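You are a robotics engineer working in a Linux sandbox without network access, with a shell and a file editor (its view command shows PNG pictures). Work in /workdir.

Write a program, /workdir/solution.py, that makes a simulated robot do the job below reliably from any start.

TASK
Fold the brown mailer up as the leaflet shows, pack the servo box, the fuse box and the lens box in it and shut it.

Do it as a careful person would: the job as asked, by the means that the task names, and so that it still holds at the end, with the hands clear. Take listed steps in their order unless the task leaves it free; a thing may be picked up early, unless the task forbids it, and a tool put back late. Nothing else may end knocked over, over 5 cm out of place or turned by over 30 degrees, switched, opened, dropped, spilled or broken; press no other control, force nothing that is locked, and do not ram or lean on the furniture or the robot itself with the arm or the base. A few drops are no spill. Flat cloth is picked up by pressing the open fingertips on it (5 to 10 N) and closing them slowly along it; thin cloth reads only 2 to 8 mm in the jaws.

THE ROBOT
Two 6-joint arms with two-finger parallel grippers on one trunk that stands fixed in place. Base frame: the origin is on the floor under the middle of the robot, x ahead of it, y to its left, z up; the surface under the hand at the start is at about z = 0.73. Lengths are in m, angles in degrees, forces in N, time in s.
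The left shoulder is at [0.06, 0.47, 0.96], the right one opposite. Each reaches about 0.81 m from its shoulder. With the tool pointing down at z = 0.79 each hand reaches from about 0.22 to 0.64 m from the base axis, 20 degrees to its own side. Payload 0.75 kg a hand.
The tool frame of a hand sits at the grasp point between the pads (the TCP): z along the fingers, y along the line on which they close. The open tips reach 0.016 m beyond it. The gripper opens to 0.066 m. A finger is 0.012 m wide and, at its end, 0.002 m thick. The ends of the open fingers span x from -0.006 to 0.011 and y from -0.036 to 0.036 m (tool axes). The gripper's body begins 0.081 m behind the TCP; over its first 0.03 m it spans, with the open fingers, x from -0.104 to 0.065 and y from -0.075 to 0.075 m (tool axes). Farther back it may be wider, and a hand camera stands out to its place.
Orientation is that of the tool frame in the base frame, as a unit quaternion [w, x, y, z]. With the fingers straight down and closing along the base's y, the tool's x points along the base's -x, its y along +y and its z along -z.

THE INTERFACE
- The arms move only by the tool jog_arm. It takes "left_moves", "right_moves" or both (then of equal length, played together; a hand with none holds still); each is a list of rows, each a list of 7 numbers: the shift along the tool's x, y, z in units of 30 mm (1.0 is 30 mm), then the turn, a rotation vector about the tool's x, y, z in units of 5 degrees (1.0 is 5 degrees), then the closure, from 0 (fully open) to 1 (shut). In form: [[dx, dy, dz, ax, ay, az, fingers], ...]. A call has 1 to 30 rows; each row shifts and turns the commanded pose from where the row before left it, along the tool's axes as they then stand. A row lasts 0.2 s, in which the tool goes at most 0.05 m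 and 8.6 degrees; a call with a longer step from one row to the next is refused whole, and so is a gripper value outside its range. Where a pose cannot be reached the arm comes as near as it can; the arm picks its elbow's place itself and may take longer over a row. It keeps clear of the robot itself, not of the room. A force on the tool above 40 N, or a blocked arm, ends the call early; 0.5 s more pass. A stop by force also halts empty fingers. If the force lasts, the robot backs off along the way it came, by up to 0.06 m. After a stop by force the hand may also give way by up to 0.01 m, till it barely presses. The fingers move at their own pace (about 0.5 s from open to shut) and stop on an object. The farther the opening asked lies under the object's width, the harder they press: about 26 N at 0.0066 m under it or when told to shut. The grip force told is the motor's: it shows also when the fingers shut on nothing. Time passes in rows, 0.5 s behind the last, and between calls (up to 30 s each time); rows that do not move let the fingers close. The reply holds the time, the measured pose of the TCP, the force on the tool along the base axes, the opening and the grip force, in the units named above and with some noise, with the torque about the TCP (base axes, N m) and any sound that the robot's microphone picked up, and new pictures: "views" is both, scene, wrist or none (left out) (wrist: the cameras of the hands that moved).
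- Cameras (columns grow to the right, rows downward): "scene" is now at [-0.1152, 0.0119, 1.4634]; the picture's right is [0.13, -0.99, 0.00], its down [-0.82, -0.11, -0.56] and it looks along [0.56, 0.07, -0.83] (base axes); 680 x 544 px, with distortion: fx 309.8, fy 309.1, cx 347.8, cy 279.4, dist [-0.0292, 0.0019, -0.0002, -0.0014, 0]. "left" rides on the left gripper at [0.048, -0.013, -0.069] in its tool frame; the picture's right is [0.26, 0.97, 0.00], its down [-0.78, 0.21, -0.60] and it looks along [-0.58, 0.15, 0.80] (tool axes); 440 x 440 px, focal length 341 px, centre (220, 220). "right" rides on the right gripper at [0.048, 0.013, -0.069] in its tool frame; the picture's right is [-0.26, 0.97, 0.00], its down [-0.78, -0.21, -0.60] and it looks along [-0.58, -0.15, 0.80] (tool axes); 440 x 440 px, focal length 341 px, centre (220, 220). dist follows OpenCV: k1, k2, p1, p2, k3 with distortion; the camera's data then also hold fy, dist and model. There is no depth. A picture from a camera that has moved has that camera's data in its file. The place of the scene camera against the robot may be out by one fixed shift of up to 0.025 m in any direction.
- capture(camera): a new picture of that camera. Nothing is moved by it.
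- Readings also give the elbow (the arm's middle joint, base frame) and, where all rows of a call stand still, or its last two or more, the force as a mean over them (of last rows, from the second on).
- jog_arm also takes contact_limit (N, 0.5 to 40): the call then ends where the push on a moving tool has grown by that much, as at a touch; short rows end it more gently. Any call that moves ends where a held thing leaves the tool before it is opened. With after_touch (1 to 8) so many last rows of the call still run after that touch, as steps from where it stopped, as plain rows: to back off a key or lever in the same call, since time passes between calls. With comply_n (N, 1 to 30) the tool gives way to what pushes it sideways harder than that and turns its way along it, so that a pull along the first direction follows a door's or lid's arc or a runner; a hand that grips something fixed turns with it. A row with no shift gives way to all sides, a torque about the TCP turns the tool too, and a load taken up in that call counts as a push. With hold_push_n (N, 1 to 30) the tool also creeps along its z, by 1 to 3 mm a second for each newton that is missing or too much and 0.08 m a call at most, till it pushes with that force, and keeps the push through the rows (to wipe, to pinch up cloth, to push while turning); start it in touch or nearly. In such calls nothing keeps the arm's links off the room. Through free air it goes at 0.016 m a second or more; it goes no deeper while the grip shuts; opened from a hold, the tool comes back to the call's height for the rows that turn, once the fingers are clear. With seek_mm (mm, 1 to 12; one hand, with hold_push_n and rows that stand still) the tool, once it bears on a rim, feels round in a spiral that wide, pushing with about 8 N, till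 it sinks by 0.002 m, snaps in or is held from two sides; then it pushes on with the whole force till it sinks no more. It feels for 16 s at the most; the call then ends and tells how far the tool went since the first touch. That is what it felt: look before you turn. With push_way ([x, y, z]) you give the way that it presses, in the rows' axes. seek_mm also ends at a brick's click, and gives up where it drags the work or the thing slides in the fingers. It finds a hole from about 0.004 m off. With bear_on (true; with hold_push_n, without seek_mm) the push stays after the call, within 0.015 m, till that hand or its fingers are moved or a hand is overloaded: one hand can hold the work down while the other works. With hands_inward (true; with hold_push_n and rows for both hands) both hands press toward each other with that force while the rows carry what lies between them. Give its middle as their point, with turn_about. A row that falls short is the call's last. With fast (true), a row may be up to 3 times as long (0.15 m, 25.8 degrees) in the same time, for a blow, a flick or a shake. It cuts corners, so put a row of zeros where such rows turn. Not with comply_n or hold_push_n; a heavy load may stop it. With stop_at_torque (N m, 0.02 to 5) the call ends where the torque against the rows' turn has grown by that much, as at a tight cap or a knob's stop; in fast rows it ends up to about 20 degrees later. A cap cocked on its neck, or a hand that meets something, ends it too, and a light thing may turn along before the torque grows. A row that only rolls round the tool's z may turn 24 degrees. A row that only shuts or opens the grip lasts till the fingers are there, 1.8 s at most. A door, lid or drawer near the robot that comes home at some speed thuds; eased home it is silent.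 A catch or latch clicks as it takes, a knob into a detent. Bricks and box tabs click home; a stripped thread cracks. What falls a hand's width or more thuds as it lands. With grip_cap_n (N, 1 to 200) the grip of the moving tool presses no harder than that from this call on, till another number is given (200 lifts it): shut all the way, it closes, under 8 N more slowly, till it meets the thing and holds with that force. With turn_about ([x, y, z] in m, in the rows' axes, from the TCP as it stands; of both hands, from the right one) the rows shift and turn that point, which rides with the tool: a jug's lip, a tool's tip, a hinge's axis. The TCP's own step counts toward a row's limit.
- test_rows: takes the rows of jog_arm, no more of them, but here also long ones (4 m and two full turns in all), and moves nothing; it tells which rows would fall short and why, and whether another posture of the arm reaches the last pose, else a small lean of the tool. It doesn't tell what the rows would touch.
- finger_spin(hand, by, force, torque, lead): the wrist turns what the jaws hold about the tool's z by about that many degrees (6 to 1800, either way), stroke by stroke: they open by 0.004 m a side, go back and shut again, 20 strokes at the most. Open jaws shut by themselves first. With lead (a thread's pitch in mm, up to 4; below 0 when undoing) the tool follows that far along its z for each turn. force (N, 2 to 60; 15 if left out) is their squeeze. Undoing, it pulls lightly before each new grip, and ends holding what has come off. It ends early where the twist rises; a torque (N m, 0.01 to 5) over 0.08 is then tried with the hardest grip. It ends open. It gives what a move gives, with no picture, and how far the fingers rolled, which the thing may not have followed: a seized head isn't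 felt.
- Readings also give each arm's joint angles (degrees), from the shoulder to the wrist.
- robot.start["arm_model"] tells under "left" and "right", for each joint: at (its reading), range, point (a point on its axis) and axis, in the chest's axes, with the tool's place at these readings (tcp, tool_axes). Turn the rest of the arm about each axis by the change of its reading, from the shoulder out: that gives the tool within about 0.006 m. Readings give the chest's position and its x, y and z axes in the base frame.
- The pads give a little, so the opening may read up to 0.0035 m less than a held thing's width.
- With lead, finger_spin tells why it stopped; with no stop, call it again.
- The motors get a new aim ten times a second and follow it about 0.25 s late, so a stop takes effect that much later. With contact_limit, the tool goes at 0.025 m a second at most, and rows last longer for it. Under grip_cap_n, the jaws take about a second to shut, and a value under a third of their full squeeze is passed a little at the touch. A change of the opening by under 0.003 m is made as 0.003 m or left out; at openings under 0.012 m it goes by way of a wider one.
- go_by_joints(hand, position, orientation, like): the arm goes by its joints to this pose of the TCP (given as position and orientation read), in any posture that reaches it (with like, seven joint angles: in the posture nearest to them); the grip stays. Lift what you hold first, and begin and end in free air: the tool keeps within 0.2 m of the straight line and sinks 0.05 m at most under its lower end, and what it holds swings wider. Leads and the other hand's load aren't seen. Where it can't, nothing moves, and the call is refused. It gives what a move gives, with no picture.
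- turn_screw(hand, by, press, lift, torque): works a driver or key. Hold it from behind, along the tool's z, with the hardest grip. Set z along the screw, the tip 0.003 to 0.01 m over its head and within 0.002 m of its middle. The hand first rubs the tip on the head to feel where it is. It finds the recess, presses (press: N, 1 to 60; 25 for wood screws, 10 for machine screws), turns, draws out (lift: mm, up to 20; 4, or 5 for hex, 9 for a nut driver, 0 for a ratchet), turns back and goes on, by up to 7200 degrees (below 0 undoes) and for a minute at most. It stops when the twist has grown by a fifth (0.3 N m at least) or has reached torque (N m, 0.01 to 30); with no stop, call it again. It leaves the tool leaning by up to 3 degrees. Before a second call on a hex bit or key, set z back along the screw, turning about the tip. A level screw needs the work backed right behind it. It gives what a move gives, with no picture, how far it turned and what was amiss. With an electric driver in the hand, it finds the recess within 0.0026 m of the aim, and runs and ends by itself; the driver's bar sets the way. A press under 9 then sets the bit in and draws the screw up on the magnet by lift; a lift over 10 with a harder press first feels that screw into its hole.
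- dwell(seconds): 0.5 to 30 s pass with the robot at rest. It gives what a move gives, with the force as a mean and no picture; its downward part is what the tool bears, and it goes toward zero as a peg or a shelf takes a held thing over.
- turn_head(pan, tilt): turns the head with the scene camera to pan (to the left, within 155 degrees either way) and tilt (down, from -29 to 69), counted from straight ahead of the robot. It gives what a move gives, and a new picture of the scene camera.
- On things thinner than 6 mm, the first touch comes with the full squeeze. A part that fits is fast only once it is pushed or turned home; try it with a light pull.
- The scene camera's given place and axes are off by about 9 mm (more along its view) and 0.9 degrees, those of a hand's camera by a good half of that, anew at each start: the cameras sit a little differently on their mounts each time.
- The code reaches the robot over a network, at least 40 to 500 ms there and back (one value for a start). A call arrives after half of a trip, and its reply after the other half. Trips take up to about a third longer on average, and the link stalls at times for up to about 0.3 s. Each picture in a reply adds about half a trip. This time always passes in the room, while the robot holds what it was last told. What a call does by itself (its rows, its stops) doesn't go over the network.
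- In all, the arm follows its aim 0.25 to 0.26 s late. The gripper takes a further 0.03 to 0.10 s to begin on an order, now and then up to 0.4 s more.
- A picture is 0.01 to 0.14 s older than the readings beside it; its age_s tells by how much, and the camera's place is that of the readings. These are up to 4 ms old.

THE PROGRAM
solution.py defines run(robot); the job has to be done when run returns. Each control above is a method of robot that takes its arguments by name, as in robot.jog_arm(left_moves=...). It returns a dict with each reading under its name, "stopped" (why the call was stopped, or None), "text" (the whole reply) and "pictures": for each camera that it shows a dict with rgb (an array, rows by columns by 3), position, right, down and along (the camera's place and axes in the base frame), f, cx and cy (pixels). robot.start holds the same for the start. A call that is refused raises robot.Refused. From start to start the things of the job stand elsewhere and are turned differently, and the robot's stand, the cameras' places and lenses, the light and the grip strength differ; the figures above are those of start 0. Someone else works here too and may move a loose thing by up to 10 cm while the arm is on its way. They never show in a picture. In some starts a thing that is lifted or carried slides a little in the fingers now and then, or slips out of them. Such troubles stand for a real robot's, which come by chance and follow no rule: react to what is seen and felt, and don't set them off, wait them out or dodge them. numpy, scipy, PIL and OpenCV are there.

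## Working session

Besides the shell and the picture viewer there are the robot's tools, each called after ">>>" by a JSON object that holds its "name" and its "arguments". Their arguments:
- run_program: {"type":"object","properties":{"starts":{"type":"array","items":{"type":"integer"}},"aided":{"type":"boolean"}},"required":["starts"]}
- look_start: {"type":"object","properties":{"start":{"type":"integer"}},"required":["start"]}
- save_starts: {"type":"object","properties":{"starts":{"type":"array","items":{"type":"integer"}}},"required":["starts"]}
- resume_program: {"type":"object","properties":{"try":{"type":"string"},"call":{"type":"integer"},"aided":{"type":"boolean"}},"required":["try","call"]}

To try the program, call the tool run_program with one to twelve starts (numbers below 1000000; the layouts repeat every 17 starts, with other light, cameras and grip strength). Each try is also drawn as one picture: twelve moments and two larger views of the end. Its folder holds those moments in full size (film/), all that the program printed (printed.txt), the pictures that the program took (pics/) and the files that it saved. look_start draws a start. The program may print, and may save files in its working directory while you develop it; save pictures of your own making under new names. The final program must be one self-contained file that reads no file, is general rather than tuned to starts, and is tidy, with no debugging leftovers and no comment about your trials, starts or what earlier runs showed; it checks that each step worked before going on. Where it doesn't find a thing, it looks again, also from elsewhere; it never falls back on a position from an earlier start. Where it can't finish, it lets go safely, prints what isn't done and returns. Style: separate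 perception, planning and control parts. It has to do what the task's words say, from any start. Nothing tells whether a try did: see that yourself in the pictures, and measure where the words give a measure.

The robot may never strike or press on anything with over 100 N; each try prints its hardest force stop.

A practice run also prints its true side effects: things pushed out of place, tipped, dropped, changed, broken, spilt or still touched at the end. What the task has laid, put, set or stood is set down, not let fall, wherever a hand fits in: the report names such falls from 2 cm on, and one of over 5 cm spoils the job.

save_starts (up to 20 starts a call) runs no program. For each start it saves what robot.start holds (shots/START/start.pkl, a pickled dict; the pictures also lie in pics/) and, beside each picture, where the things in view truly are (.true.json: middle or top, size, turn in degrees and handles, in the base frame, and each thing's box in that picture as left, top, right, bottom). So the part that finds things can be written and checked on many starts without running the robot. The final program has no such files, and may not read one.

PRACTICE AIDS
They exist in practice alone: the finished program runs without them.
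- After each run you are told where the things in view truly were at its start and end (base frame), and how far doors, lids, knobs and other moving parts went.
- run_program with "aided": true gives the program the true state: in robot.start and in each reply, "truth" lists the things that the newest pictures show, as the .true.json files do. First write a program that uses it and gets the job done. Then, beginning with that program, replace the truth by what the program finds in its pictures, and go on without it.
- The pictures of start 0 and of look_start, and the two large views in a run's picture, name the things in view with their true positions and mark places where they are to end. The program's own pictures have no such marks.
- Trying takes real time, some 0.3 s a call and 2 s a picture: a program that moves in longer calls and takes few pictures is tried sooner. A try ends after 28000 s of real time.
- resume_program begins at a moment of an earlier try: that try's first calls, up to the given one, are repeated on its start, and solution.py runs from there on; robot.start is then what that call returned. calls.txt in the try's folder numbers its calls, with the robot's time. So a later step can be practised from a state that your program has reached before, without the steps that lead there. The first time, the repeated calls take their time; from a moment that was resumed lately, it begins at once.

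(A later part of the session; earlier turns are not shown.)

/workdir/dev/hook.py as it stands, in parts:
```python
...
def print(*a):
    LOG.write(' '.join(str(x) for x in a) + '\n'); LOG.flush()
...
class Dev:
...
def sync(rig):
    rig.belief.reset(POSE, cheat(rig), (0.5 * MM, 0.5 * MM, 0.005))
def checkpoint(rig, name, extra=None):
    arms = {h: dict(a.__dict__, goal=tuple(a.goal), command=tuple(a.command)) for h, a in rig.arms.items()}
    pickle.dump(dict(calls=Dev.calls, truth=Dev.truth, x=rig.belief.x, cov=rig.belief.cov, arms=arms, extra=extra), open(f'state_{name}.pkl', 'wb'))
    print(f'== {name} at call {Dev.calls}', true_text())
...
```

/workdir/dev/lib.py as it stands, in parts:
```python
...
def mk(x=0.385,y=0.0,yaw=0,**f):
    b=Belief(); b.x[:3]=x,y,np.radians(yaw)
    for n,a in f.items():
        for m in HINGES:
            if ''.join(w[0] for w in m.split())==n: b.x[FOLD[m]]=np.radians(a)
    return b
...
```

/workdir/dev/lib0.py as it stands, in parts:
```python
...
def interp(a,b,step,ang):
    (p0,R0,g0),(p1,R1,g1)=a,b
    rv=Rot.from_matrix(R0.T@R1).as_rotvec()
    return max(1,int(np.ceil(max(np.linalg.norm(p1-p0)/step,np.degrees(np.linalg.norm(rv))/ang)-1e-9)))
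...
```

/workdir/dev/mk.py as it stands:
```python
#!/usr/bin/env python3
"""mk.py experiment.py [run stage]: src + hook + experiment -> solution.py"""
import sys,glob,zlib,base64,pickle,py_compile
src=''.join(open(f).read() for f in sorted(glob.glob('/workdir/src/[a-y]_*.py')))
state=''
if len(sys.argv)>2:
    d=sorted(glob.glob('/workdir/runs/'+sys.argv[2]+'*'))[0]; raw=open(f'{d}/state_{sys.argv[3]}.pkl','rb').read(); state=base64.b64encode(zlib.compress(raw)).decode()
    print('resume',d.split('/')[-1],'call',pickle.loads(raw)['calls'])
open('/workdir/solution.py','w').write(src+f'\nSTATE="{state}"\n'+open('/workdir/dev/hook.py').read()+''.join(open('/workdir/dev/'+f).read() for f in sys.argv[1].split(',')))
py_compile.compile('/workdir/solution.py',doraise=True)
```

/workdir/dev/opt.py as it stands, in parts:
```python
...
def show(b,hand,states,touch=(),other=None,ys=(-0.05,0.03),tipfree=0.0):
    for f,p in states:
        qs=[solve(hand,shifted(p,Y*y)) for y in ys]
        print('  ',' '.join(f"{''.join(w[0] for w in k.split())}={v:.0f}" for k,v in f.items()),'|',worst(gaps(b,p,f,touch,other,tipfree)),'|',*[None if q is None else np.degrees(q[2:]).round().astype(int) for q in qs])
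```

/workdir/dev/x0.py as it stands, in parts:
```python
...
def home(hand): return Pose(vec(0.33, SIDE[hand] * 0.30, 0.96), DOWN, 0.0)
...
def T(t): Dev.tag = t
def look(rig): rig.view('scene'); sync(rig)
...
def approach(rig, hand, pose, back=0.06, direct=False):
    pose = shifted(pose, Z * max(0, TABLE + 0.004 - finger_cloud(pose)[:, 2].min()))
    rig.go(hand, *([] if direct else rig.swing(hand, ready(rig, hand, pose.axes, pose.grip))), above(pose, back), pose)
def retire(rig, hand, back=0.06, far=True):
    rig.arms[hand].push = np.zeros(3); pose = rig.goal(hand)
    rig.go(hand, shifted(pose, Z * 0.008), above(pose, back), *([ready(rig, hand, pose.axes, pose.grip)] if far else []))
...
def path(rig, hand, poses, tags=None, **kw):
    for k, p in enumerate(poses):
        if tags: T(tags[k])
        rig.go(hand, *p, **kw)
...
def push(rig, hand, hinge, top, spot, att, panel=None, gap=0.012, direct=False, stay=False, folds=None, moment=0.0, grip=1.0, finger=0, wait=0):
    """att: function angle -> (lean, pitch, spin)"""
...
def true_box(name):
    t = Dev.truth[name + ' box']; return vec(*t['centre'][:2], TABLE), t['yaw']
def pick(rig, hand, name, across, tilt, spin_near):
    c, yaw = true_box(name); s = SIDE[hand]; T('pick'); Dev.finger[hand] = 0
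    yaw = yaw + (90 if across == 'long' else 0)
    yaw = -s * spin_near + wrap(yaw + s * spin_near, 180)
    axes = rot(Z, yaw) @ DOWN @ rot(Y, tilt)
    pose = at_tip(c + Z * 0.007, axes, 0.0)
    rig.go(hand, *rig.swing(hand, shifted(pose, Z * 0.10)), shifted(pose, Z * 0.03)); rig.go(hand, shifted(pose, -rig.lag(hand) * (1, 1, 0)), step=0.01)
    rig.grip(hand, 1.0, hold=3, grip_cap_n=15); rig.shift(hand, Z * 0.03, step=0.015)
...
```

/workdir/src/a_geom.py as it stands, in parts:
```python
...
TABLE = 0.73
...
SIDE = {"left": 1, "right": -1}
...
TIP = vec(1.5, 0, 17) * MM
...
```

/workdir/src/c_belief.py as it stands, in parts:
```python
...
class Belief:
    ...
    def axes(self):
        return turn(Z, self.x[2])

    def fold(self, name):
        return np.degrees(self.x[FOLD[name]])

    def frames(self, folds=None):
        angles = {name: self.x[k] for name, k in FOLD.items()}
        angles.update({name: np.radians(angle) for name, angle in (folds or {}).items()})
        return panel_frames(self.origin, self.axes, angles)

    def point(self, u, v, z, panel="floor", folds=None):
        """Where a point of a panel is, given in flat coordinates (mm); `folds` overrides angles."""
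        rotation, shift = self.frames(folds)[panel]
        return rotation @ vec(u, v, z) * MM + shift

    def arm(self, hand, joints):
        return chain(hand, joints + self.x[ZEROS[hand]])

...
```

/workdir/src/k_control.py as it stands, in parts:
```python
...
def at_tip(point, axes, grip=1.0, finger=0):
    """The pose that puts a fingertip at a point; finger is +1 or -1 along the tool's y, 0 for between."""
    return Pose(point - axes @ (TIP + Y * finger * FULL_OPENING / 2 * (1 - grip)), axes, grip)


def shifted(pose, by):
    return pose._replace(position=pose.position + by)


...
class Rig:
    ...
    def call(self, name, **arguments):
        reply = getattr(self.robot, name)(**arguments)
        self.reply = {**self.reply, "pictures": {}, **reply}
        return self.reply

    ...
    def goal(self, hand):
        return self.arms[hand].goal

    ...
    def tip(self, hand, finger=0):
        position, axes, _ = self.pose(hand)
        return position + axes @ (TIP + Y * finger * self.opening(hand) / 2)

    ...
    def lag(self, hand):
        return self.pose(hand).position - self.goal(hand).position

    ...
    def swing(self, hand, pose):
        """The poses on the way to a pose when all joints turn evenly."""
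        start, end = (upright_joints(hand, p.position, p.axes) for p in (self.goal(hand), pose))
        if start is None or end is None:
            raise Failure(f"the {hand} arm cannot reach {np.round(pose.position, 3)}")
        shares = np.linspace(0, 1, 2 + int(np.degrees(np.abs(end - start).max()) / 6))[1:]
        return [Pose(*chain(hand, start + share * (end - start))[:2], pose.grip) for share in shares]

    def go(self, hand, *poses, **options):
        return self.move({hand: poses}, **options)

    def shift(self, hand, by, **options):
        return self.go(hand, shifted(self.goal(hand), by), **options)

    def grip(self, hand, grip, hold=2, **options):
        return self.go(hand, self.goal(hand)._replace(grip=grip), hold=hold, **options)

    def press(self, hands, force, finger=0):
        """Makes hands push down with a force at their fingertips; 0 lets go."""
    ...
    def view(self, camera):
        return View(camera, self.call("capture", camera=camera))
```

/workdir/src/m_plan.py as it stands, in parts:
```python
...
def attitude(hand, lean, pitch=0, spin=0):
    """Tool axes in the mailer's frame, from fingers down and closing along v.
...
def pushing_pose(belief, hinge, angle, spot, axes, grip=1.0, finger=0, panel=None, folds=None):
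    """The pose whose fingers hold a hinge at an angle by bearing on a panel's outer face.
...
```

```bash
cd /workdir && bash dev/L 257 999 190 | sed -E 's/ (lfe|lbe|rfe|rbe)=(89|90|94)//g; s/ ro=.. rt=.. ri=..//; s/ f=9[01] b=(90|89)//'
```

```text
/workdir/runs/068_start4
#257 wall2.5 l:18,181,21 e-1,-3,2 F4,0,-6 w40.0/0 M390,25,11 lo=7 lt=4 li=40
#258 wall3.0 l:17,169,39 e-2,-4,2 F-0,3,-5 w40.0/0 M390,25,11,t1 lo=14 lt=6 li=44
#259 wall3.5 l:14,158,59 e-2,-3,0 F-1,4,-4 w40.0/0 M390,25,733,11,t1 lo=28 lt=7 li=46
#260 wall4.0 l:10,141,77 e-1,-3,1 F-0,2,-5 w36.8/0 M390,25,733,11,t1 lo=43 lt=7 li=46
#261 wall4.5 l:10,106,91 e-0,-2,-0 F-4,6,2 w36.8/0 M389,25,11 lw=-1 lo=66 lt=7 li=47
#262 wall5.0 l:7,69,91 e-0,-1,0 F-3,6,3 w33.8/0 M389,25,11 lw=-1 lo=88 lt=7 li=48
#263 wall5.5 l:8,95,89 e1,-4,4 F3,-4,-0 w33.8/0 M389,25,11 lw=-1 lo=75 lt=6 li=47
#264 wall6.0 l:10,120,69 e1,1,-0 F-2,1,3 w33.8/0 M389,25,11 lw=-1 lo=66 lt=3 li=35
#265 wall6.5 l:7,104,74 e-1,-2,0 F-3,6,2 w33.8/0 M389,25,11 lw=-1 lo=80 lt=3 li=33
#266 wall7.0 l:5,90,74 e-2,-2,-1 F-3,7,5 w33.6/0 M389,25,11 lw=-1 lo=90 lt=6 li=35
#267 wall7.5 l:6,86,72 e-2,-1,-1 F-6,10,7 w33.2/0 M389,25,11 lbe=93 lw=-1 lo=91 lt=15 li=50
#268 wall8.0 l:6,83,69 e-2,0,-1 F-4,7,11 w33.6/0 M389,25,11 lbe=93 lw=-1 lo=90 lt=38 li=52
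#269 wall8.5 l:6,81,66 e-2,1,-1 F-4,5,9 w33.8/0 M389,25,11 lbe=93 lw=-1 lo=90 lt=58 li=49
#270 wall9.0 l:6,83,61 e-3,4,-3 F-4,4,8 w34.0/0 M389,25,11 lw=-1 lo=86 lt=80 li=46
#271 wall9.5 l:8,81,60 e-1,4,-1 F-4,4,7 w33.8/0 M389,25,11 lw=-1 lo=86 lt=81 li=46
#272 wall10.0 l:9,79,59 e0,3,2 F-4,5,8 w33.8/0 M389,25,11 lw=-1 lo=86 lt=80 li=48
#273 wall10.5 l:10,72,50 e2,2,1 F-2,4,5 w37.2/0 M389,25,11 lw=-1 lo=87 lt=82 li=56
#274 wall11.0 l:11,69,42 e2,1,1 F-3,4,4 w37.2/0 M389,25,11 lw=-1 lo=88 lt=86 li=59
#275 wall11.5 l:11,65,29 e2,2,1 F-3,5,3 w37.2/0 M389,25,11 lo=89 lt=98 li=54
#276 wall12.0 l:10,62,15 e2,-1,2 F-1,3,5 w37.2/0 M389,25,11 lo=89 lt=98 li=58
== L1 at call 276 M389,25,11 lo=89 lt=98 li=58
#277 pinch l:9,65,15 e2,-1,3 F-5,11,6 w28.2/4 M389,25,11 lo=89 lt=98 li=61
#278 pinch l:11,81,17 e3,2,5 F0,-0,0 w8.6/17 M390,23,10 lo=90 lt=70 li=110
#279 pinch l:11,82,17 e4,-3,5 F4,-8,-4 w8.4/17 M390,23,10 lo=90 lt=71 li=110
#280 press14 l:11,82,16 e3,-3,4 F3,-3,17 w8.6/17 M390,23,10 lo=90 lt=74 li=106
#281 press28 l:11,82,14 e3,-3,2 F4,-4,28 w8.4/33 M390,23,10 lo=90 lt=82 li=99 heard: click, click
#282 press28 l:9,83,14 e2,-3,2 F1,0,0 w8.4/33 M390,23,11 lo=90 lt=82 li=98
#283 open l:10,78,14 e2,-1,2 F0,-0,1 w20.4/0 M390,23,11 lo=90 lt=82 li=97
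#284 open l:-21,79,76 e-0,-1,0 F3,-7,-3 w20.4/0 M389,23,11 lo=90 lt=82 li=97
#285 open l:1,88,76 e1,1,-0 F-4,6,2 w0.0/24 M389,23,11 lw=-1 lo=90 lt=82 li=97
#286 open l:0,86,65 e1,-1,1 F1,-1,4 w0.0/24 M389,23,11 lw=-1 lo=90 lt=82 li=97
#287 seat l:0,86,65 e1,-1,1 F3,-2,14 w0.0/24 M389,23,11 lw=-1 lo=90 lt=85 li=94
#288 seat l:0,86,64 e1,-1,-0 F5,-3,27 w0.0/24 M389,24,11 lw=-1 lo=90 lt=95 li=85
#289 seat M389,24,11 lw=-1 lo=90 lt=95 li=85
#290 seat l:-1,86,65 e0,-0,1 F0,0,-4 w0.0/24 M389,24,11 lw=-1 lo=90 lt=95 li=85
#291 seat l:-2,86,76 e-1,-1,-0 F0,0,-5 w0.0/24 M389,24,11 lw=-1 lo=90 lt=95 li=85
#292 seat l:-3,228,176 e-1,-2,1 F3,-6,-1 w0.0/24 M389,24,11 lw=-1 li=85
#293 seat r:12,-87,33 e1,-1,-2 F0,-1,-4 w8.4/33 M390,26,11 lw=-1 li=85
#294 seat r:14,-85,35 e2,2,-0 F2,2,-4 w26.4/0 M390,27,11 lw=-1 li=85
#295 seat r:-2,-230,174 e0,-0,-1 F5,5,-1 w26.4/0 M390,27,11 lw=-1 lo=90 lt=95 li=85
#296 seat M390,27,11 lw=-1 lo=90 lt=95 li=85
#297 seat M390,27,11 lw=-1 lo=90 lt=95 li=85 scene
== L2 at call 297 M390,27,11 lw=-1 lo=90 lt=95 li=85
```

```bash
cd /workdir && cat > /tmp/t.py <<'E'
import sys; sys.path.insert(0,'/workdir/dev')
from opt import *
F=dict(f=90,b=90,lfe=90,lbe=90,rfe=90,rbe=90,lo=90,ro=90,lt=90,rt=90,li=90,ri=90)
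b=mk(**F); ys=(-0.07,0.085)
print('pack')
for h,u,v,w,p in (('right',6,-36,42,-24),('left',26,28,56,-24),('left',-19,28,50,-5)):
    show(b,h,[({},at_tip(b.point(u,v,10)-attitude(h,0,p,180)[:,2]*d,attitude(h,0,p,180),1-w/66)) for d in (0,0.07)],touch=('floor',),ys=ys)
print('tuck')
clampL=at_tip(b.point(10,89.7,35),attitude('left',0,-24,180),0.87); clampR=at_tip(b.point(10,-89.7,35),attitude('right',0,-24,180),0.87)
for lean in (50,65,80):
  show(b,'right',[({'tuck':t},at_tip(b.point(255,-58,1.5,'tuck',{'tuck':t}),attitude('right',lean,-t,90),0.95)) for t in (0,35,70,105)],touch=('tuck',),other=clampL,ys=ys)
print('wing')
b=mk(t=62,**F)
for att in ((lambda a:(52,5-20*a/150,70)),(lambda a:(60,10-40*a/150,80)),(lambda a:(55,0-30*a/150,0))):
  for h,o in (('right',clampL),('left',clampR)):
    show(b,h,[({h+' wing':a},pushing_pose(b,h+' wing',a,(155,SIDE[h]*116),attitude(h,*att(a)))) for a in (0,50,100,150)],touch=(h+' wing',),other=o,ys=ys)
E
python3 /tmp/t.py
```

```text
pack
    | right top=-0 right inner=0 right front ear=4 | [ 99 -37  35 -94] [  49  -25   60 -104]
    | front=27 right inner=28 right top=29 | [102 -32  41 -97] [  55  -25   65 -103]
    | left top=1 left inner=1 lid=6 | [ 48  25  60 106] [97 36 34 98]
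    | left top=29 left inner=29 tuck=34 | [ 54  24  64 105] [101  31  41 101]
    | left top=6 left inner=6 front=8 | [ 40   5  72 118] [ 93   6  45 125]
    | lid=24 tuck=24 front=31 | [ 40   4  80 118] [ 93   5  54 125]
tuck
   t=0 | lid=24 right wing=33 right outer=39 | [ 100   60   53 -101] [ 74  53  47 -79]
   t=35 | lid=23 right wing=33 right outer=39 | [ 122  103   28 -165] [  97   92   13 -142]
   t=70 | lid=23 right wing=30 right outer=39 | [135 164  52 113] [ 109 -173   37  101]
   t=105 | right top=19 right outer=20 lid=22 | [132 168  91  80] [ 106 -174   72   76]
   t=0 | lid=23 right wing=30 right inner=39 | [ 105   82   59 -122] [  83   82   46 -107]
   t=35 | lid=23 right wing=29 right outer=39 | [ 122  108   49 -176] [  99  117   33 -170]
   t=70 | lid=23 right wing=26 right outer=39 | [131 137  62 126] [108 155  46 124]
   t=105 | right wing=21 lid=21 right top=37 | [129 143  85  84] [106 162  68  85]
   t=0 | lid=18 right wing=20 tuck=39 | [ 108   97   70 -137] [  88  106   55 -129]
   t=35 | lid=18 right wing=19 tuck=39 | [117 107  68 179] [  97  119   53 -176]
   t=70 | right wing=17 lid=18 tuck=39 | [122 117  73 134] [102 132  57 138]
   t=105 | right wing=4 lid=14 tuck=39 | [121 121  81  94] [100 137  66  98]
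wing
   rw=0 | lid=33 left wing=39 tuck=39 | [103  68  56 -99] [ 84  69  47 -81]
   rw=50 | lid=28 right outer=37 right top=37 | [ 115   77   49 -112] [ 95  78  38 -94]
   rw=100 | lid=25 right top=33 right inner=34 | [ 118   87   43 -122] [  96   85   31 -103]
   rw=150 | lid=3 tuck=20 right outer=39 | [ 116   95   38 -131] [  91   88   26 -108]
   lw=0 | lid=33 tuck=39 right wing=40 | [ 86 -70  48  84] [104 -67  58 100]
   lw=50 | lid=29 left top=37 left outer=38 | [ 98 -79  39  97] [116 -76  50 113]
   lw=100 | lid=24 left inner=33 left top=33 | [ 99 -87  32 105] [120 -86  44 123]
   lw=150 | lid=4 tuck=21 left inner=39 | [ 94 -90  27 111] [118 -94  40 132]
   rw=0 | lid=32 left wing=39 right wing=39 | [ 103   75   63 -112] [ 85  80  53 -98]
   rw=50 | lid=29 right outer=36 right top=37 | [ 116   87   55 -134] [  98   94   43 -122]
   rw=100 | lid=28 right top=32 right inner=33 | [ 122  103   50 -156] [ 101  111   36 -145]
   rw=150 | lid=9 tuck=27 right top=32 | [ 121  117   47 -176] [  98  126   32 -167]
   lw=0 | lid=31 tuck=39 right wing=40 | [ 88 -81  54 100] [104 -74  65 113]
   lw=50 | lid=30 left top=36 left outer=37 | [101 -94  44 124] [117 -85  56 135]
   lw=100 | lid=28 left inner=33 left top=33 | [ 104 -111   37  146] [ 123 -101   51  156]
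   lw=150 | lid=9 tuck=26 left top=32 | [ 101 -126   33  168] [ 123 -116   49  176]
   rw=0 | lid=34 left wing=39 tuck=39 | [105  74  55 -38] [ 87  76  45 -23]
   rw=50 | lid=30 left wing=39 tuck=39 | [119  88  48 -59] [100  93  36 -45]
   rw=100 | lid=26 right inner=35 right top=35 | [123 105  43 -78] [101 109  28 -65]
   rw=150 | lid=12 tuck=23 right outer=34 | [122 119  41 -95] [ 98 125  25 -85]
   lw=0 | lid=35 tuck=39 right wing=40 | [ 89 -77  46  25] [106 -73  57  39]
   lw=50 | lid=30 tuck=39 left top=39 | [102 -93  37  47] [120 -87  49  60]
   lw=100 | lid=26 left top=35 left inner=35 | [ 104 -110   30   67] [ 125 -103   44   78]
   lw=150 | lid=11 tuck=23 left top=34 | [ 101 -125   27   86] [ 124 -117   42   95]
```

```bash
cd /workdir && cat > dev/x7.py <<'E'
def pack(rig, hand, name, across, u, v, pitch, width):
    b = rig.belief; pick(rig, hand, name, across, -pitch, 150); T('carry')
    pose = at_tip(b.point(u, v, 10), b.axes @ attitude(hand, 0, pitch, 180), 1.0); over = shifted(pose, -pose.axes[:, 2] * 0.085)
    rig.shift(hand, Z * (TABLE + 0.09 - rig.tip(hand)[2])); rig.go(hand, *rig.swing(hand, over), hold=2)
    fix = -rig.lag(hand) * (1, 1, 0); T('lower'); rig.go(hand, shifted(pose, fix + Z * 0.006), step=0.015); rig.go(hand, shifted(pose, fix), step=0.003, hold=1)
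    rig.grip(hand, 1 - (width + 5) / 66, grip_cap_n=200); rig.go(hand, over._replace(grip=rig.goal(hand).grip), step=0.02); rig.view(hand)
    c, yaw = true_box(name); print(name, b.axes.T @ (c - b.origin) * 1000, yaw - np.degrees(b.x[2]))
def hold_down(rig, hand, force=25):
    b = rig.belief; T('hold'); Dev.finger[hand] = 0
    pose = at_tip(b.point(0, SIDE[hand] * 89, 63.5), b.axes @ attitude(hand, 45, 0, 0))
    approach(rig, hand, shifted(pose, Z * 0.01)); rig.go(hand, shifted(pose, -rig.lag(hand) * (1, 1, 0)), step=0.004); rig.press([hand], force); sync(rig)
def bend_tuck(rig, hand, top=105):
    b = rig.belief; s = SIDE[hand]; T('tuck'); Dev.finger[hand] = 0
    def pose(t, grip=1.0): return at_tip(b.point(256, s * 58, 1.5, 'tuck', {'tuck': t}), b.axes @ attitude(hand, 72, -t, -90), grip)
    approach(rig, hand, pose(0, 0.6)); rig.grip(hand, 1.0, hold=4, grip_cap_n=14)
    for part in np.linspace(0, top, 13)[1:].reshape(3, 4): T(f'tuck{part[-1]:.0f}'); rig.go(hand, *[pose(t) for t in part], step_angle=5)
    rig.call('dwell', seconds=6); rig.go(hand, *[pose(t) for t in np.linspace(top, 68, 5)], step_angle=5)
    rig.grip(hand, 0.7, grip_cap_n=200); rig.shift(hand, -rig.goal(hand).axes[:, 2] * 0.07); look(rig)
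def wing(rig, hand):
    push(rig, hand, hand + ' wing', 148, (155, SIDE[hand] * 116), lambda a: (55, -a / 5, 0), moment=0.11, wait=10)
def close(rig, hand):
    b = rig.belief; s = SIDE[hand]; arm = rig.arms[hand]; Dev.finger[hand] = 0; t0 = b.fold('tuck'); l0 = b.fold('lid')
    keys = np.array([(l0, t0, 5), (8, 85, 0), (30, 105, -15), (52, 116, -30), (62, 114, -35), (70, 106, -35)], float)
    def at(x):
        l, t, pitch = [np.interp(x, range(len(keys)), c) for c in keys.T]
        return pushing_pose(b, 'tuck', t, (254, -s * 30), b.axes @ attitude(hand, 15, pitch, 0), folds={'lid': l}), b.frames({'lid': l, 'tuck': t})['tuck'][0][:, 2]
    T('close'); approach(rig, hand, shifted(at(0)[0], -0.01 * at(0)[1])); arm.pusher = TIP
    for x in np.arange(0.5, len(keys) - 0.99, 0.5):
        T(f'close{x}'); arm.push = at(x)[1] * 5; rig.go(hand, at(x - 0.25)[0], at(x)[0], step=0.008)
    arm.push = np.zeros(3); rig.shift(hand, -at(x)[1] * 0.015 + Z * 0.005, step=0.005); rig.shift(hand, Z * 0.06); look(rig)
    def down(l): return pushing_pose(b, 'lid', l, (205, 0), b.axes @ attitude(hand, 15, -10, 0))
    T('shut'); l0 = b.fold('lid'); rig.go(hand, shifted(down(l0), Z * 0.025), down(l0))
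    for l in (80, 86, 91): arm.push = -Z * 3; rig.go(hand, down(l), step=0.005)
    rig.press([hand], 8); rig.call('dwell', seconds=10); retire(rig, hand); look(rig)
def main(rig, extra):
    pack(rig, 'right', 'servo', 'short', 6, -32, -24, 36); rig.go('right', *rig.swing('right', home('right')))
    pack(rig, 'left', 'fuse', 'long', 26, 25, -24, 50); pack(rig, 'left', 'lens', 'long', -19, 25, -5, 44); rig.go('left', *rig.swing('left', home('left'))); look(rig); checkpoint(rig, 'P')
    hold_down(rig, 'left'); bend_tuck(rig, 'right'); checkpoint(rig, 'TU'); wing(rig, 'right'); retire(rig, 'left')
    hold_down(rig, 'right'); wing(rig, 'left'); checkpoint(rig, 'W'); close(rig, 'left'); retire(rig, 'right'); rig.call('dwell', seconds=10); look(rig)
E
python3 dev/mk.py x0.py,x7.py 068 L2
```

```text
resume 068_start4 call 297
```

>>> {"name": "resume_program", "arguments": {"try": "068_start4", "call": 297, "aided": true}}

```text
start 4: the program ran to its end; ended at 650 s after 14 calls; force stops 1, the hardest at 40 N; side effects: mailer front is still touched; picture: runs/069_start4/film.png
truly, at the start (base frame, m): brown mailer middle [0.306, 0.06, 0.731], turned -89.0 degrees; servo box middle [0.438, -0.231, 0.739], turned -18.0 degrees; brown mailer inside top [0.31, 0.06, 0.733], turned -89.0 degrees; fuse box middle [0.296, 0.344, 0.739], turned -11.0 degrees; lens box middle [0.403, 0.298, 0.739], turned 87.0 degrees; brown mailer right outer wall middle [0.307, -0.063, 0.731], turned to -0.0 degrees (shut 90.0, open 0.0); brown mailer right wall top middle [0.307, -0.096, 0.731], turned to 0.0 degrees (shut 90.0, open 0.0); brown mailer right back ear middle [0.392, -0.054, 0.731], turned to 0.0 degrees (shut 90.0, open 0.0); brown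 mailer right inner wall middle [0.308, -0.129, 0.731], turned to 0.0 degrees (shut 90.0, open 0.0); brown mailer left back ear middle [0.39, 0.175, 0.731], turned to 0.0 degrees (shut 90.0, open 0.0); brown mailer right front ear middle [0.222, -0.056, 0.731], turned to -0.0 degrees (shut 90.0, open 0.0); brown mailer left inner wall middle [0.304, 0.248, 0.731], turned to 0.0 degrees (shut 90.0, open 0.0); brown mailer left wall top middle [0.305, 0.215, 0.731], turned to 0.0 degrees (shut 90.0, open 0.0); brown mailer right lid wing middle [0.478, -0.043, 0.731], turned to 0.0 degrees (shut 90.0, open 0.0); brown mailer back wall middle [0.392, 0.06, 0.731], turned to -0.0 degrees (shut 90.0, open 0.0); brown mailer left outer wall middle [0.305, 0.183, 0.731], turned to -0.0 degrees (shut 90.0, open 0.0)
truly, at the end (base frame, m): brown mailer middle [0.29, 0.159, 0.788], turned -86.0 degrees; servo box middle [0.405, -0.006, 0.739], turned 12.0 degrees; brown mailer inside top [0.291, 0.159, 0.784], turned -86.0 degrees; fuse box middle [0.296, 0.344, 0.739], turned -11.0 degrees; lens box middle [0.404, 0.296, 0.741], turned 90.0 degrees; brown mailer left outer wall middle [0.313, 0.255, 0.788], turned to 89.6 degrees (shut 90.0, open 0.0); brown mailer left back ear middle [0.312, 0.251, 0.757], turned to 89.5 degrees (shut 90.0, open 0.0); brown mailer left lid wing middle [0.394, 0.27, 0.752], turned to 4.9 degrees (shut 90.0, open 0.0); measuring glass middle [0.405, 0.43, 0.763], turned -70.0 degrees; hopper cover middle [0.3, 0.495, 0.742], turned -90.0 degrees; brown mailer front wall middle [0.319, 0.161, 0.844], turned to 90.5 degrees (shut 90.0, open 0.0); brown mailer back wall middle [0.319, 0.161, 0.732], turned to 90.9 degrees (shut 90.0, open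 0.0); brown mailer lid middle [0.401, 0.167, 0.75], turned to 17.5 degrees (shut 90.0, open 0.0); brown mailer tuck flap middle [0.477, 0.172, 0.775], turned to 0.2 degrees (shut 90.0, open 0.0); brown mailer right inner wall middle [0.325, 0.075, 0.788], turned to 87.0 degrees (shut 90.0, open 0.0); brown mailer right front ear middle [0.324, 0.071, 0.819], turned to 89.6 degrees (shut 90.0, open 0.0)
truly, parts that move: brown mailer right outer wall turns from 90 (shut) to 0 (open) degrees: -0 at the start, -0 to 90.3 on the way, 89.5 at the end; brown mailer right wall top turns from 90 (shut) to 0 (open) degrees: 0 at the start, 0 to 92.8 on the way, 92.4 at the end; brown mailer right back ear turns from 90 (shut) to 0 (open) degrees: 0 at the start, 0 to 89.8 on the way, 89.5 at the end; brown mailer right inner wall turns from 90 (shut) to 0 (open) degrees: 0 at the start, 0 to 88.3 on the way, 87 at the end; brown mailer left back ear turns from 90 (shut) to 0 (open) degrees: 0 at the start, 0 to 93.2 on the way, 89.5 at the end; brown mailer right front ear turns from 90 (shut) to 0 (open) degrees: -0 at the start, -0 to 89.8 on the way, 89.6 at the end; brown mailer left inner wall turns from 90 (shut) to 0 (open) degrees: 0 at the start, 0 to 109.8 on the way, 85.5 at the end; brown mailer left wall top turns from 90 (shut) to 0 (open) degrees: 0 at the start, -0.2 to 98 on the way, 93.8 at the end
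FAILED
```

```bash
cd /workdir && bash dev/L 0 999 150 | sed -E 's/ (lfe|lbe|rfe|rbe|ro|rt|ri|lo|lt|li)=[0-9]+//g; s/ f=9[01]//; s/ b=(90|89)//'
```

```text
/workdir/runs/069_start4
#298 pick r:101,-255,35 e0,-2,-2 F1,1,1 w66.0/0 M390,27,11 lw=-1
#299 pick r:102,-251,5 e1,-1,-2 F-6,-6,3 w66.0/0 M390,27,11 lw=-1
#300 pick r:103,-250,6 e2,1,-2 F-3,-3,2 w35.2/13 M390,27,11 lw=-1
#301 pick r:100,-250,35 e-1,-0,-2 F7,5,-4 w35.2/13 M390,27,11 lw=-1
#302 carry r:101,-249,90 e-1,1,-2 F1,0,-3 w35.2/13 M390,27,11 lw=-1
   near r:l=5 r:t=-1 r:rw=3
#303 carry r:-29,-31,86 e-0,1,-1 F2,3,-1 w35.2/13 M264,132,15 b=91 l=3 lw=-1 rw=6
#304 lower r:7,-34,15 e1,-0,-1 F-4,-7,2 w35.2/16 M279,166,788,3,t85 b=6 rw=4
#305 lower r:8,-34,8 e2,-1,-2 F-4,-7,3 w35.2/16 M282,165,791,3,t90 rw=4
#306 lower r:9,-33,9 e2,1,-1 F-5,-8,3 w41.2/0 M283,165,791,3,t90 rw=4
#307 lower r:-28,-31,86 e1,1,-2 F3,8,-3 w41.2/0 M283,165,791,3,t90 rw=4
#308 lower M283,165,791,3,t90 rw=4 right
servo [  8.  -34.9   0. ] 0.6502661181387861
#309 lower r:-55,-221,174 e47,102,-39 F6,6,-1 w66.0/0 M283,165,791,3,t90 l=12 lw=1
#310 lower r:-125,-307,211 e-1,1,-2 F5,4,-0 w66.0/0 M283,165,791,3,t90 l=12 lw=1
#311 pick l:-23,322,52 e8,-6,15 F-1,2,1 w66.0/0 M290,159,788,4,t90 b=91 l=18 lw=5 stopped in row 23 (left hand): the for
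Traceback (most recent call last):
  File "solution.py", line 813, in run
    try: main(rig, extra)
         ~~~~^^^^^^^^^^^^
  File "solution.py", line 1073, in main
    pack(rig, 'left', 'fuse', 'long', 26, 25, -24, 50); pack(rig, 'left', 'lens', 'long', -19, 25, -5, 44); rig.go('left', *rig.swing('left', home('le
    ~~~~^^^^^^^^^^^^^^^^^^^^^^^^^^^^^^^^^^^^^^^^^^^^^^
  File "solution.py", line 1038, in pack
    b = rig.belief; pick(rig, hand, name, across, -pitch, 150); T('carry')
                    ~~~~^^^^^^^^^^^^^^^^^^^^^^^^^^^^^^^^^^^^^^
  File "solution.py", line 1009, in pick
    rig.go(hand, *rig.swing(hand, shifted(pose, Z * 0.10)), shifted(pose, Z * 0.03)); rig.go(hand, shifted(pose, -rig.lag(hand) * (1, 1, 0)), step=0.0
    ~~~~~~^^^^^^^^^^^^^^^^^^^^^^^^^^^^^^^^^^^^^^^^^^^^^^^^^^^^^^^^^^^^^^^^^^^^^^^^^^
  File "solution.py", line 657, in go
    return self.move({hand: poses}, **options)
           ~~~~~~~~~^^^^^^^^^^^^^^^^^^^^^^^^^^
  File "solution.py", line 831, in move
    return _move(self, paths, *a, **kw)
  File "solution.py", line 625, in move
    played = self.play({h: path[:30] for h, path in commands.items()}, options)
  File "solution.py", line 646, in play
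    raise Failure(f"a move was cut short ({stop})")
<run_path>.Failure: a move was cut short (stopped in row 23 (left hand): the force on the tool passed its limit at 40 N (the readings are from after t
```

```bash
cd /workdir; ls; ls src dev; wc -l src/* dev/*.py; cat src/a_geom.py src/b_model.py
```

```text
__pycache__
dev
pics
runs
shots
solution.py
src
start0
dev:
L
base.py
cal0.py
cal1.py
cal2.py
cal3.py
e1.py
e2.py
f1.py
ff.py
hook.py
kin.py
kin0.py
last.sh
lib.py
lib0.py
lib1.py
maps.py
mk.py
mk.sh
mont.py
opt.py
plot.py
stiff.py
x0.py
x1.py
x2.py
x3.py
x4.py
x5.py
x6.py
x7.py

src:
a_geom.py
b_model.py
c_belief.py
k_control.py
m_plan.py
   136 src/a_geom.py
    99 src/b_model.py
   262 src/c_belief.py
   180 src/k_control.py
    61 src/m_plan.py
    20 dev/base.py
    18 dev/cal0.py
    74 dev/cal1.py
    26 dev/cal2.py
    37 dev/cal3.py
    36 dev/e1.py
    25 dev/e2.py
    20 dev/f1.py
    23 dev/ff.py
    92 dev/hook.py
    18 dev/kin.py
    27 dev/kin0.py
    31 dev/lib.py
    86 dev/lib0.py
    45 dev/lib1.py
    16 dev/maps.py
    10 dev/mk.py
    13 dev/mont.py
    46 dev/opt.py
    13 dev/plot.py
    22 dev/stiff.py
   204 dev/x0.py
     4 dev/x1.py
    16 dev/x2.py
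    34 dev/x3.py
    31 dev/x4.py
    39 dev/x5.py
    25 dev/x6.py
    39 dev/x7.py
  1828 total
import re
from collections import namedtuple

import cv2
import numpy as np
from scipy.ndimage import map_coordinates
from scipy.spatial import ConvexHull, cKDTree
from scipy.spatial.transform import Rotation

# ----------------------------------------------------------------------------
# Geometry and arm kinematics
# ----------------------------------------------------------------------------

MM = 0.001
TABLE = 0.73
X, Y, Z = np.eye(3)
DOWN = np.diag([-1.0, 1.0, -1.0])
SIDE = {"left": 1, "right": -1}
OTHER = {"left": "right", "right": "left"}


class Failure(Exception):
    """A step that cannot be completed."""


def vec(*values):
    return np.array(values, float)


def turn(axis, angle):
    """Rotation matrix about a unit axis (radians)."""
    k = np.array([[0, -axis[2], axis[1]], [axis[2], 0, -axis[0]], [-axis[1], axis[0], 0]])
    return np.eye(3) + np.sin(angle) * k + (1 - np.cos(angle)) * k @ k


def rot(axis, degrees):
    return turn(axis, np.radians(degrees))


def from_rotvec(v):
    angle = np.linalg.norm(v)
    return turn(v / angle, angle) if angle > 1e-12 else np.eye(3)


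def to_rotvec(matrix):
    return Rotation.from_matrix(matrix).as_rotvec()


def wrap(angle, period=2 * np.pi):
    return (angle + period / 2) % period - period / 2


SHOULDER = {"left": vec(0.06, 0.47, 0.96), "right": vec(0.06, -0.47, 0.96)}
UPPER_ARM, UPPER_ARM_SKEW = np.hypot(0.05955, 0.3), np.arctan2(0.05955, 0.3)
FOREARM, WRIST_TO_TCP = 0.3, 0.1997
FLANGE = np.array([[0, 0, 1.0], [0, 1, 0], [-1, 0, 0]])


def chain(hand, q):
    """Tool position, tool axes, and a point and the axis of each joint."""
    shoulder, waist = SHOULDER[hand], turn(Z, q[0])
    elbow = shoulder + waist @ turn(Y, q[1] + UPPER_ARM_SKEW) @ (UPPER_ARM * Z)
    forearm = waist @ turn(Y, q[1] + q[2] - np.pi / 2)
    wrist = elbow + FOREARM * forearm[:, 0]
    rolled = forearm @ turn(X, q[3])
    axes = rolled @ turn(Y, q[4]) @ turn(X, q[5]) @ FLANGE
    points = np.array([shoulder, shoulder, elbow, wrist, wrist, wrist])
    directions = np.array([Z, waist[:, 1], waist[:, 1], forearm[:, 0], rolled[:, 1], axes[:, 2]])
    return wrist + WRIST_TO_TCP * axes[:, 2], axes, points, directions


def inverse_kinematics(hand, position, axes, near):
    """The joint angles nearest to `near` that give this tool pose, or None."""
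    d = position - WRIST_TO_TCP * axes[:, 2] - SHOULDER[hand]
    cosine = (d @ d - UPPER_ARM ** 2 - FOREARM ** 2) / (2 * UPPER_ARM * FOREARM)
    if abs(cosine) > 1:
        return None
    bend, waist = np.arccos(cosine), np.arctan2(d[1], d[0])
    shoulder = (np.arctan2(np.hypot(d[0], d[1]), d[2]) - UPPER_ARM_SKEW
                - np.arctan2(FOREARM * np.sin(bend), UPPER_ARM + FOREARM * cosine))
    elbow = bend + UPPER_ARM_SKEW
    m = (turn(Z, waist) @ turn(Y, shoulder + elbow - np.pi / 2)).T @ axes @ FLANGE.T
    roll, pitch, spin = np.arctan2(m[1, 0], -m[2, 0]), np.arccos(np.clip(m[0, 0], -1, 1)), np.arctan2(m[0, 1], m[0, 2])
    options = [near + wrap(vec(waist, shoulder, elbow, *wrist) - near)
               for wrist in ((roll, pitch, spin), (roll + np.pi, -pitch, spin + np.pi))]
    return min(options, key=lambda q: np.abs(q - near).sum())


def upright_joints(hand, position, axes):
    """The joint angles for a tool pose with the wrist bent the usual way and not wound up, or None."""
    q = inverse_kinematics(hand, position, axes, vec(0, 0, 1.5, 0, 1, 0))
    return q if q is None or q[4] > 0 else wrap(q * (1, 1, 1, 1, -1, 1) + (0, 0, 0, np.pi, 0, np.pi))


def read_pose(reply, hand):
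    w, x, y, z = reply[hand + "_orientation"]
    return vec(*reply[hand + "_position"]), Rotation.from_quat([x, y, z, w]).as_matrix()


def read_joints(reply, hand):
    """Joint angles as the motors read them, refined by the finer reading of the tool's pose."""
    j, s = np.radians(reply[hand + "_joint angles"]), -SIDE[hand]
    coarse = vec(s * j[0], j[1], j[3], s * j[4], j[5], s * j[6])
    fine = inverse_kinematics(hand, *read_pose(reply, hand), coarse)
    return coarse if fine is None else fine


def box_corners(low, high):
    return np.array([(x, y, z) for x in (low[0], high[0]) for y in (low[1], high[1]) for z in (low[2], high[2])]) * MM


def surface_points(corners, spacing):
    """Points spread over the convex hull of some corners."""
    points = []
    for a, b, c in corners[ConvexHull(corners).simplices]:
        n = int(np.ceil(max(np.linalg.norm(d) for d in (b - a, c - a, c - b)) / spacing))
        points += [a + (b - a) * i / n + (c - a) * j / n for i in range(n + 1) for j in range(n + 1 - i)]
    points = np.vstack([corners, points])
    return points[np.union1d(np.unique(np.round(points / spacing), axis=0, return_index=True)[1], range(len(corners)))]


# The hand, as convex solids in the tool frame. A finger's y counts from the inner face of its tip.
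TIP = vec(1.5, 0, 17) * MM
FULL_OPENING = 0.066
FINGER = np.vstack([box_corners((x0, y0, z), (x1, y1, z))[::2] for z, x0, x1, y0, y1 in (
    (17, -4, 7.5, 0, 1.5), (-33, -19, 23, 5, 25), (-52, -26, 32, 7, 28), (-72, -17, 20, 8, 28))])
HAND_BODY = [box_corners((-20, -75, -95), (22, 75, -71)), box_corners((-42, -22, -130), (32, 22, -92)),
             box_corners((-36, -36, -215), (36, 36, -130)), box_corners((-104, -24, -134), (-42, 24, -92)),
             box_corners((43, -25, -89), (65, 25, -68))]
FINGER_POINTS = surface_points(FINGER, 3 * MM)
BODY_POINTS = np.vstack([surface_points(part, 8 * MM) for part in HAND_BODY])


def both_fingers(points, opening):
    return [(points + Y * opening / 2) * (1, s, 1) for s in (1, -1)]


# ----------------------------------------------------------------------------
# The mailer: a tree of rigid panels. Its frame stands on the table under the
# middle of the floor, with u toward the lid, v to the left and z up.
# ----------------------------------------------------------------------------

CARD = 3 * MM


class Panel:
    """One panel as it lies in the flat blank; a positive fold lifts it off the table."""

    def __init__(self, parent, hinge, outward, outline):
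        self.parent = parent
        self.hinge = vec(hinge[0] * MM, hinge[1] * MM, CARD / 2)
        self.outward = vec(*outward, 0)
        self.axis = np.cross(self.outward, Z)
        self.outline = np.array([(u * MM, v * MM, CARD / 2) for u, v in outline])


def mirrored(half):
    return half + [(u, -v) for u, v in reversed(half)]


def make_panels():
    panels = {
        "floor": Panel(None, (0, 0), (1, 0), mirrored([(-56.5, 93), (56.5, 93)])),
        "front": Panel("floor", (-56.5, 0), (-1, 0),
                       mirrored([(-106, 4), (-110, 9.5), (-115.7, 11.5), (-115.7, 89.7), (-56.5, 89.7)])),
        "back": Panel("floor", (56.5, 0), (1, 0), mirrored([(56.5, 89.7), (115.8, 89.7)])),
        "lid": Panel("back", (115.8, 0), (1, 0), mirrored([(115.8, 82), (225.5, 82)])),
        "tuck": Panel("lid", (225.5, 0), (1, 0),
                      mirrored([(225.5, 78), (260.3, 78), (269, 74.7), (275.3, 68.7), (279.3, 60)])),
    }
    ear = [(60.4, 89.7), (60.4, 137), (64.5, 141.5), (98.6, 141.5), (112.3, 116.6), (114.6, 89.7)]
    wing = [(118.8, 82), (121.7, 95), (128.3, 104.8), (137.6, 114), (147.9, 122), (165.5, 132.4),
            (202.4, 132.4), (220.3, 82)]
    inner = [(-54, 159), (-51.3, 216), (-41, 216), (-39, 219), (-20, 219), (-18, 216)]
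    inner += [(-u, v) for u, v in reversed(inner)]
    for side, s in SIDE.items():
        for name, parent, v, outline in (
                ("front ear", "front", 89.7, [(-u, v) for u, v in ear]),
                ("back ear", "back", 89.7, ear),
                ("wing", "lid", 82, wing),
                ("outer", "floor", 93, [(-58, 93), (-58, 152.3), (58, 152.3), (58, 93)]),
                ("top", side + " outer", 152.3, [(-54.3, 152.3), (-54, 159), (54, 159), (54.3, 152.3)]),
                ("inner", side + " top", 159, inner)):
            panels[f"{side} {name}"] = Panel(parent, (0, s * v), (0, s), [(a, s * b) for a, b in outline])
    return panels


PANELS = make_panels()
HINGES = list(PANELS)[1:]


def lineage(name):
    """The hinges between the floor and this panel."""
    return [] if name == "floor" else lineage(PANELS[name].parent) + [name]


def panel_frames(origin, axes, folds):
    """For each panel the rotation and shift that take its flat coordinates to the base frame."""
    frames = {"floor": (axes, origin)}
    for name in HINGES:
        panel = PANELS[name]
        rotation, shift = frames[panel.parent]
        folded = rotation @ turn(panel.axis, folds[name])
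        frames[name] = folded, shift + (rotation - folded) @ panel.hinge
    return frames


def inside_outline(outline, points):
    """Which points lie within a polygon (first two coordinates)."""
    a, b = outline[:, None, :2], np.roll(outline, -1, 0)[:, None, :2]
    u, v = points[..., 0], points[..., 1]
    crosses = (a[..., 1] > v) != (b[..., 1] > v)
    along = (v - a[..., 1]) / np.where(crosses, b[..., 1] - a[..., 1], 1)
    return (crosses & (u < a[..., 0] + along * (b[..., 0] - a[..., 0]))).sum(0) % 2 == 1


def rim_samples(spacing=4 * MM):
    """Points along the cut edges: panel, flat place, outward normal, and free room beyond."""
    samples = []
    for name, panel in PANELS.items():
        for a, b in zip(panel.outline, np.roll(panel.outline, -1, 0)):
            length = np.linalg.norm(b - a)
            if length < 6 * MM:
                continue
            normal = np.cross((b - a) / length, Z)
            if inside_outline(panel.outline, ((a + b) / 2 + 0.3 * MM * normal)[None])[0]:
                normal = -normal
            count = int(length / spacing)
            samples += [(name, a + (b - a) * (k + 1) / (count + 1), normal) for k in range(count)]
    names, points, normals = (np.array(column) for column in zip(*samples))
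    covered = [np.any([inside_outline(p.outline, points + reach * normals) for p in PANELS.values()], 0)
               for reach in (0.5 * MM, 4 * MM)]
    keep = ~covered[0]
    return names[keep], points[keep], normals[keep], ~covered[1][keep]
```

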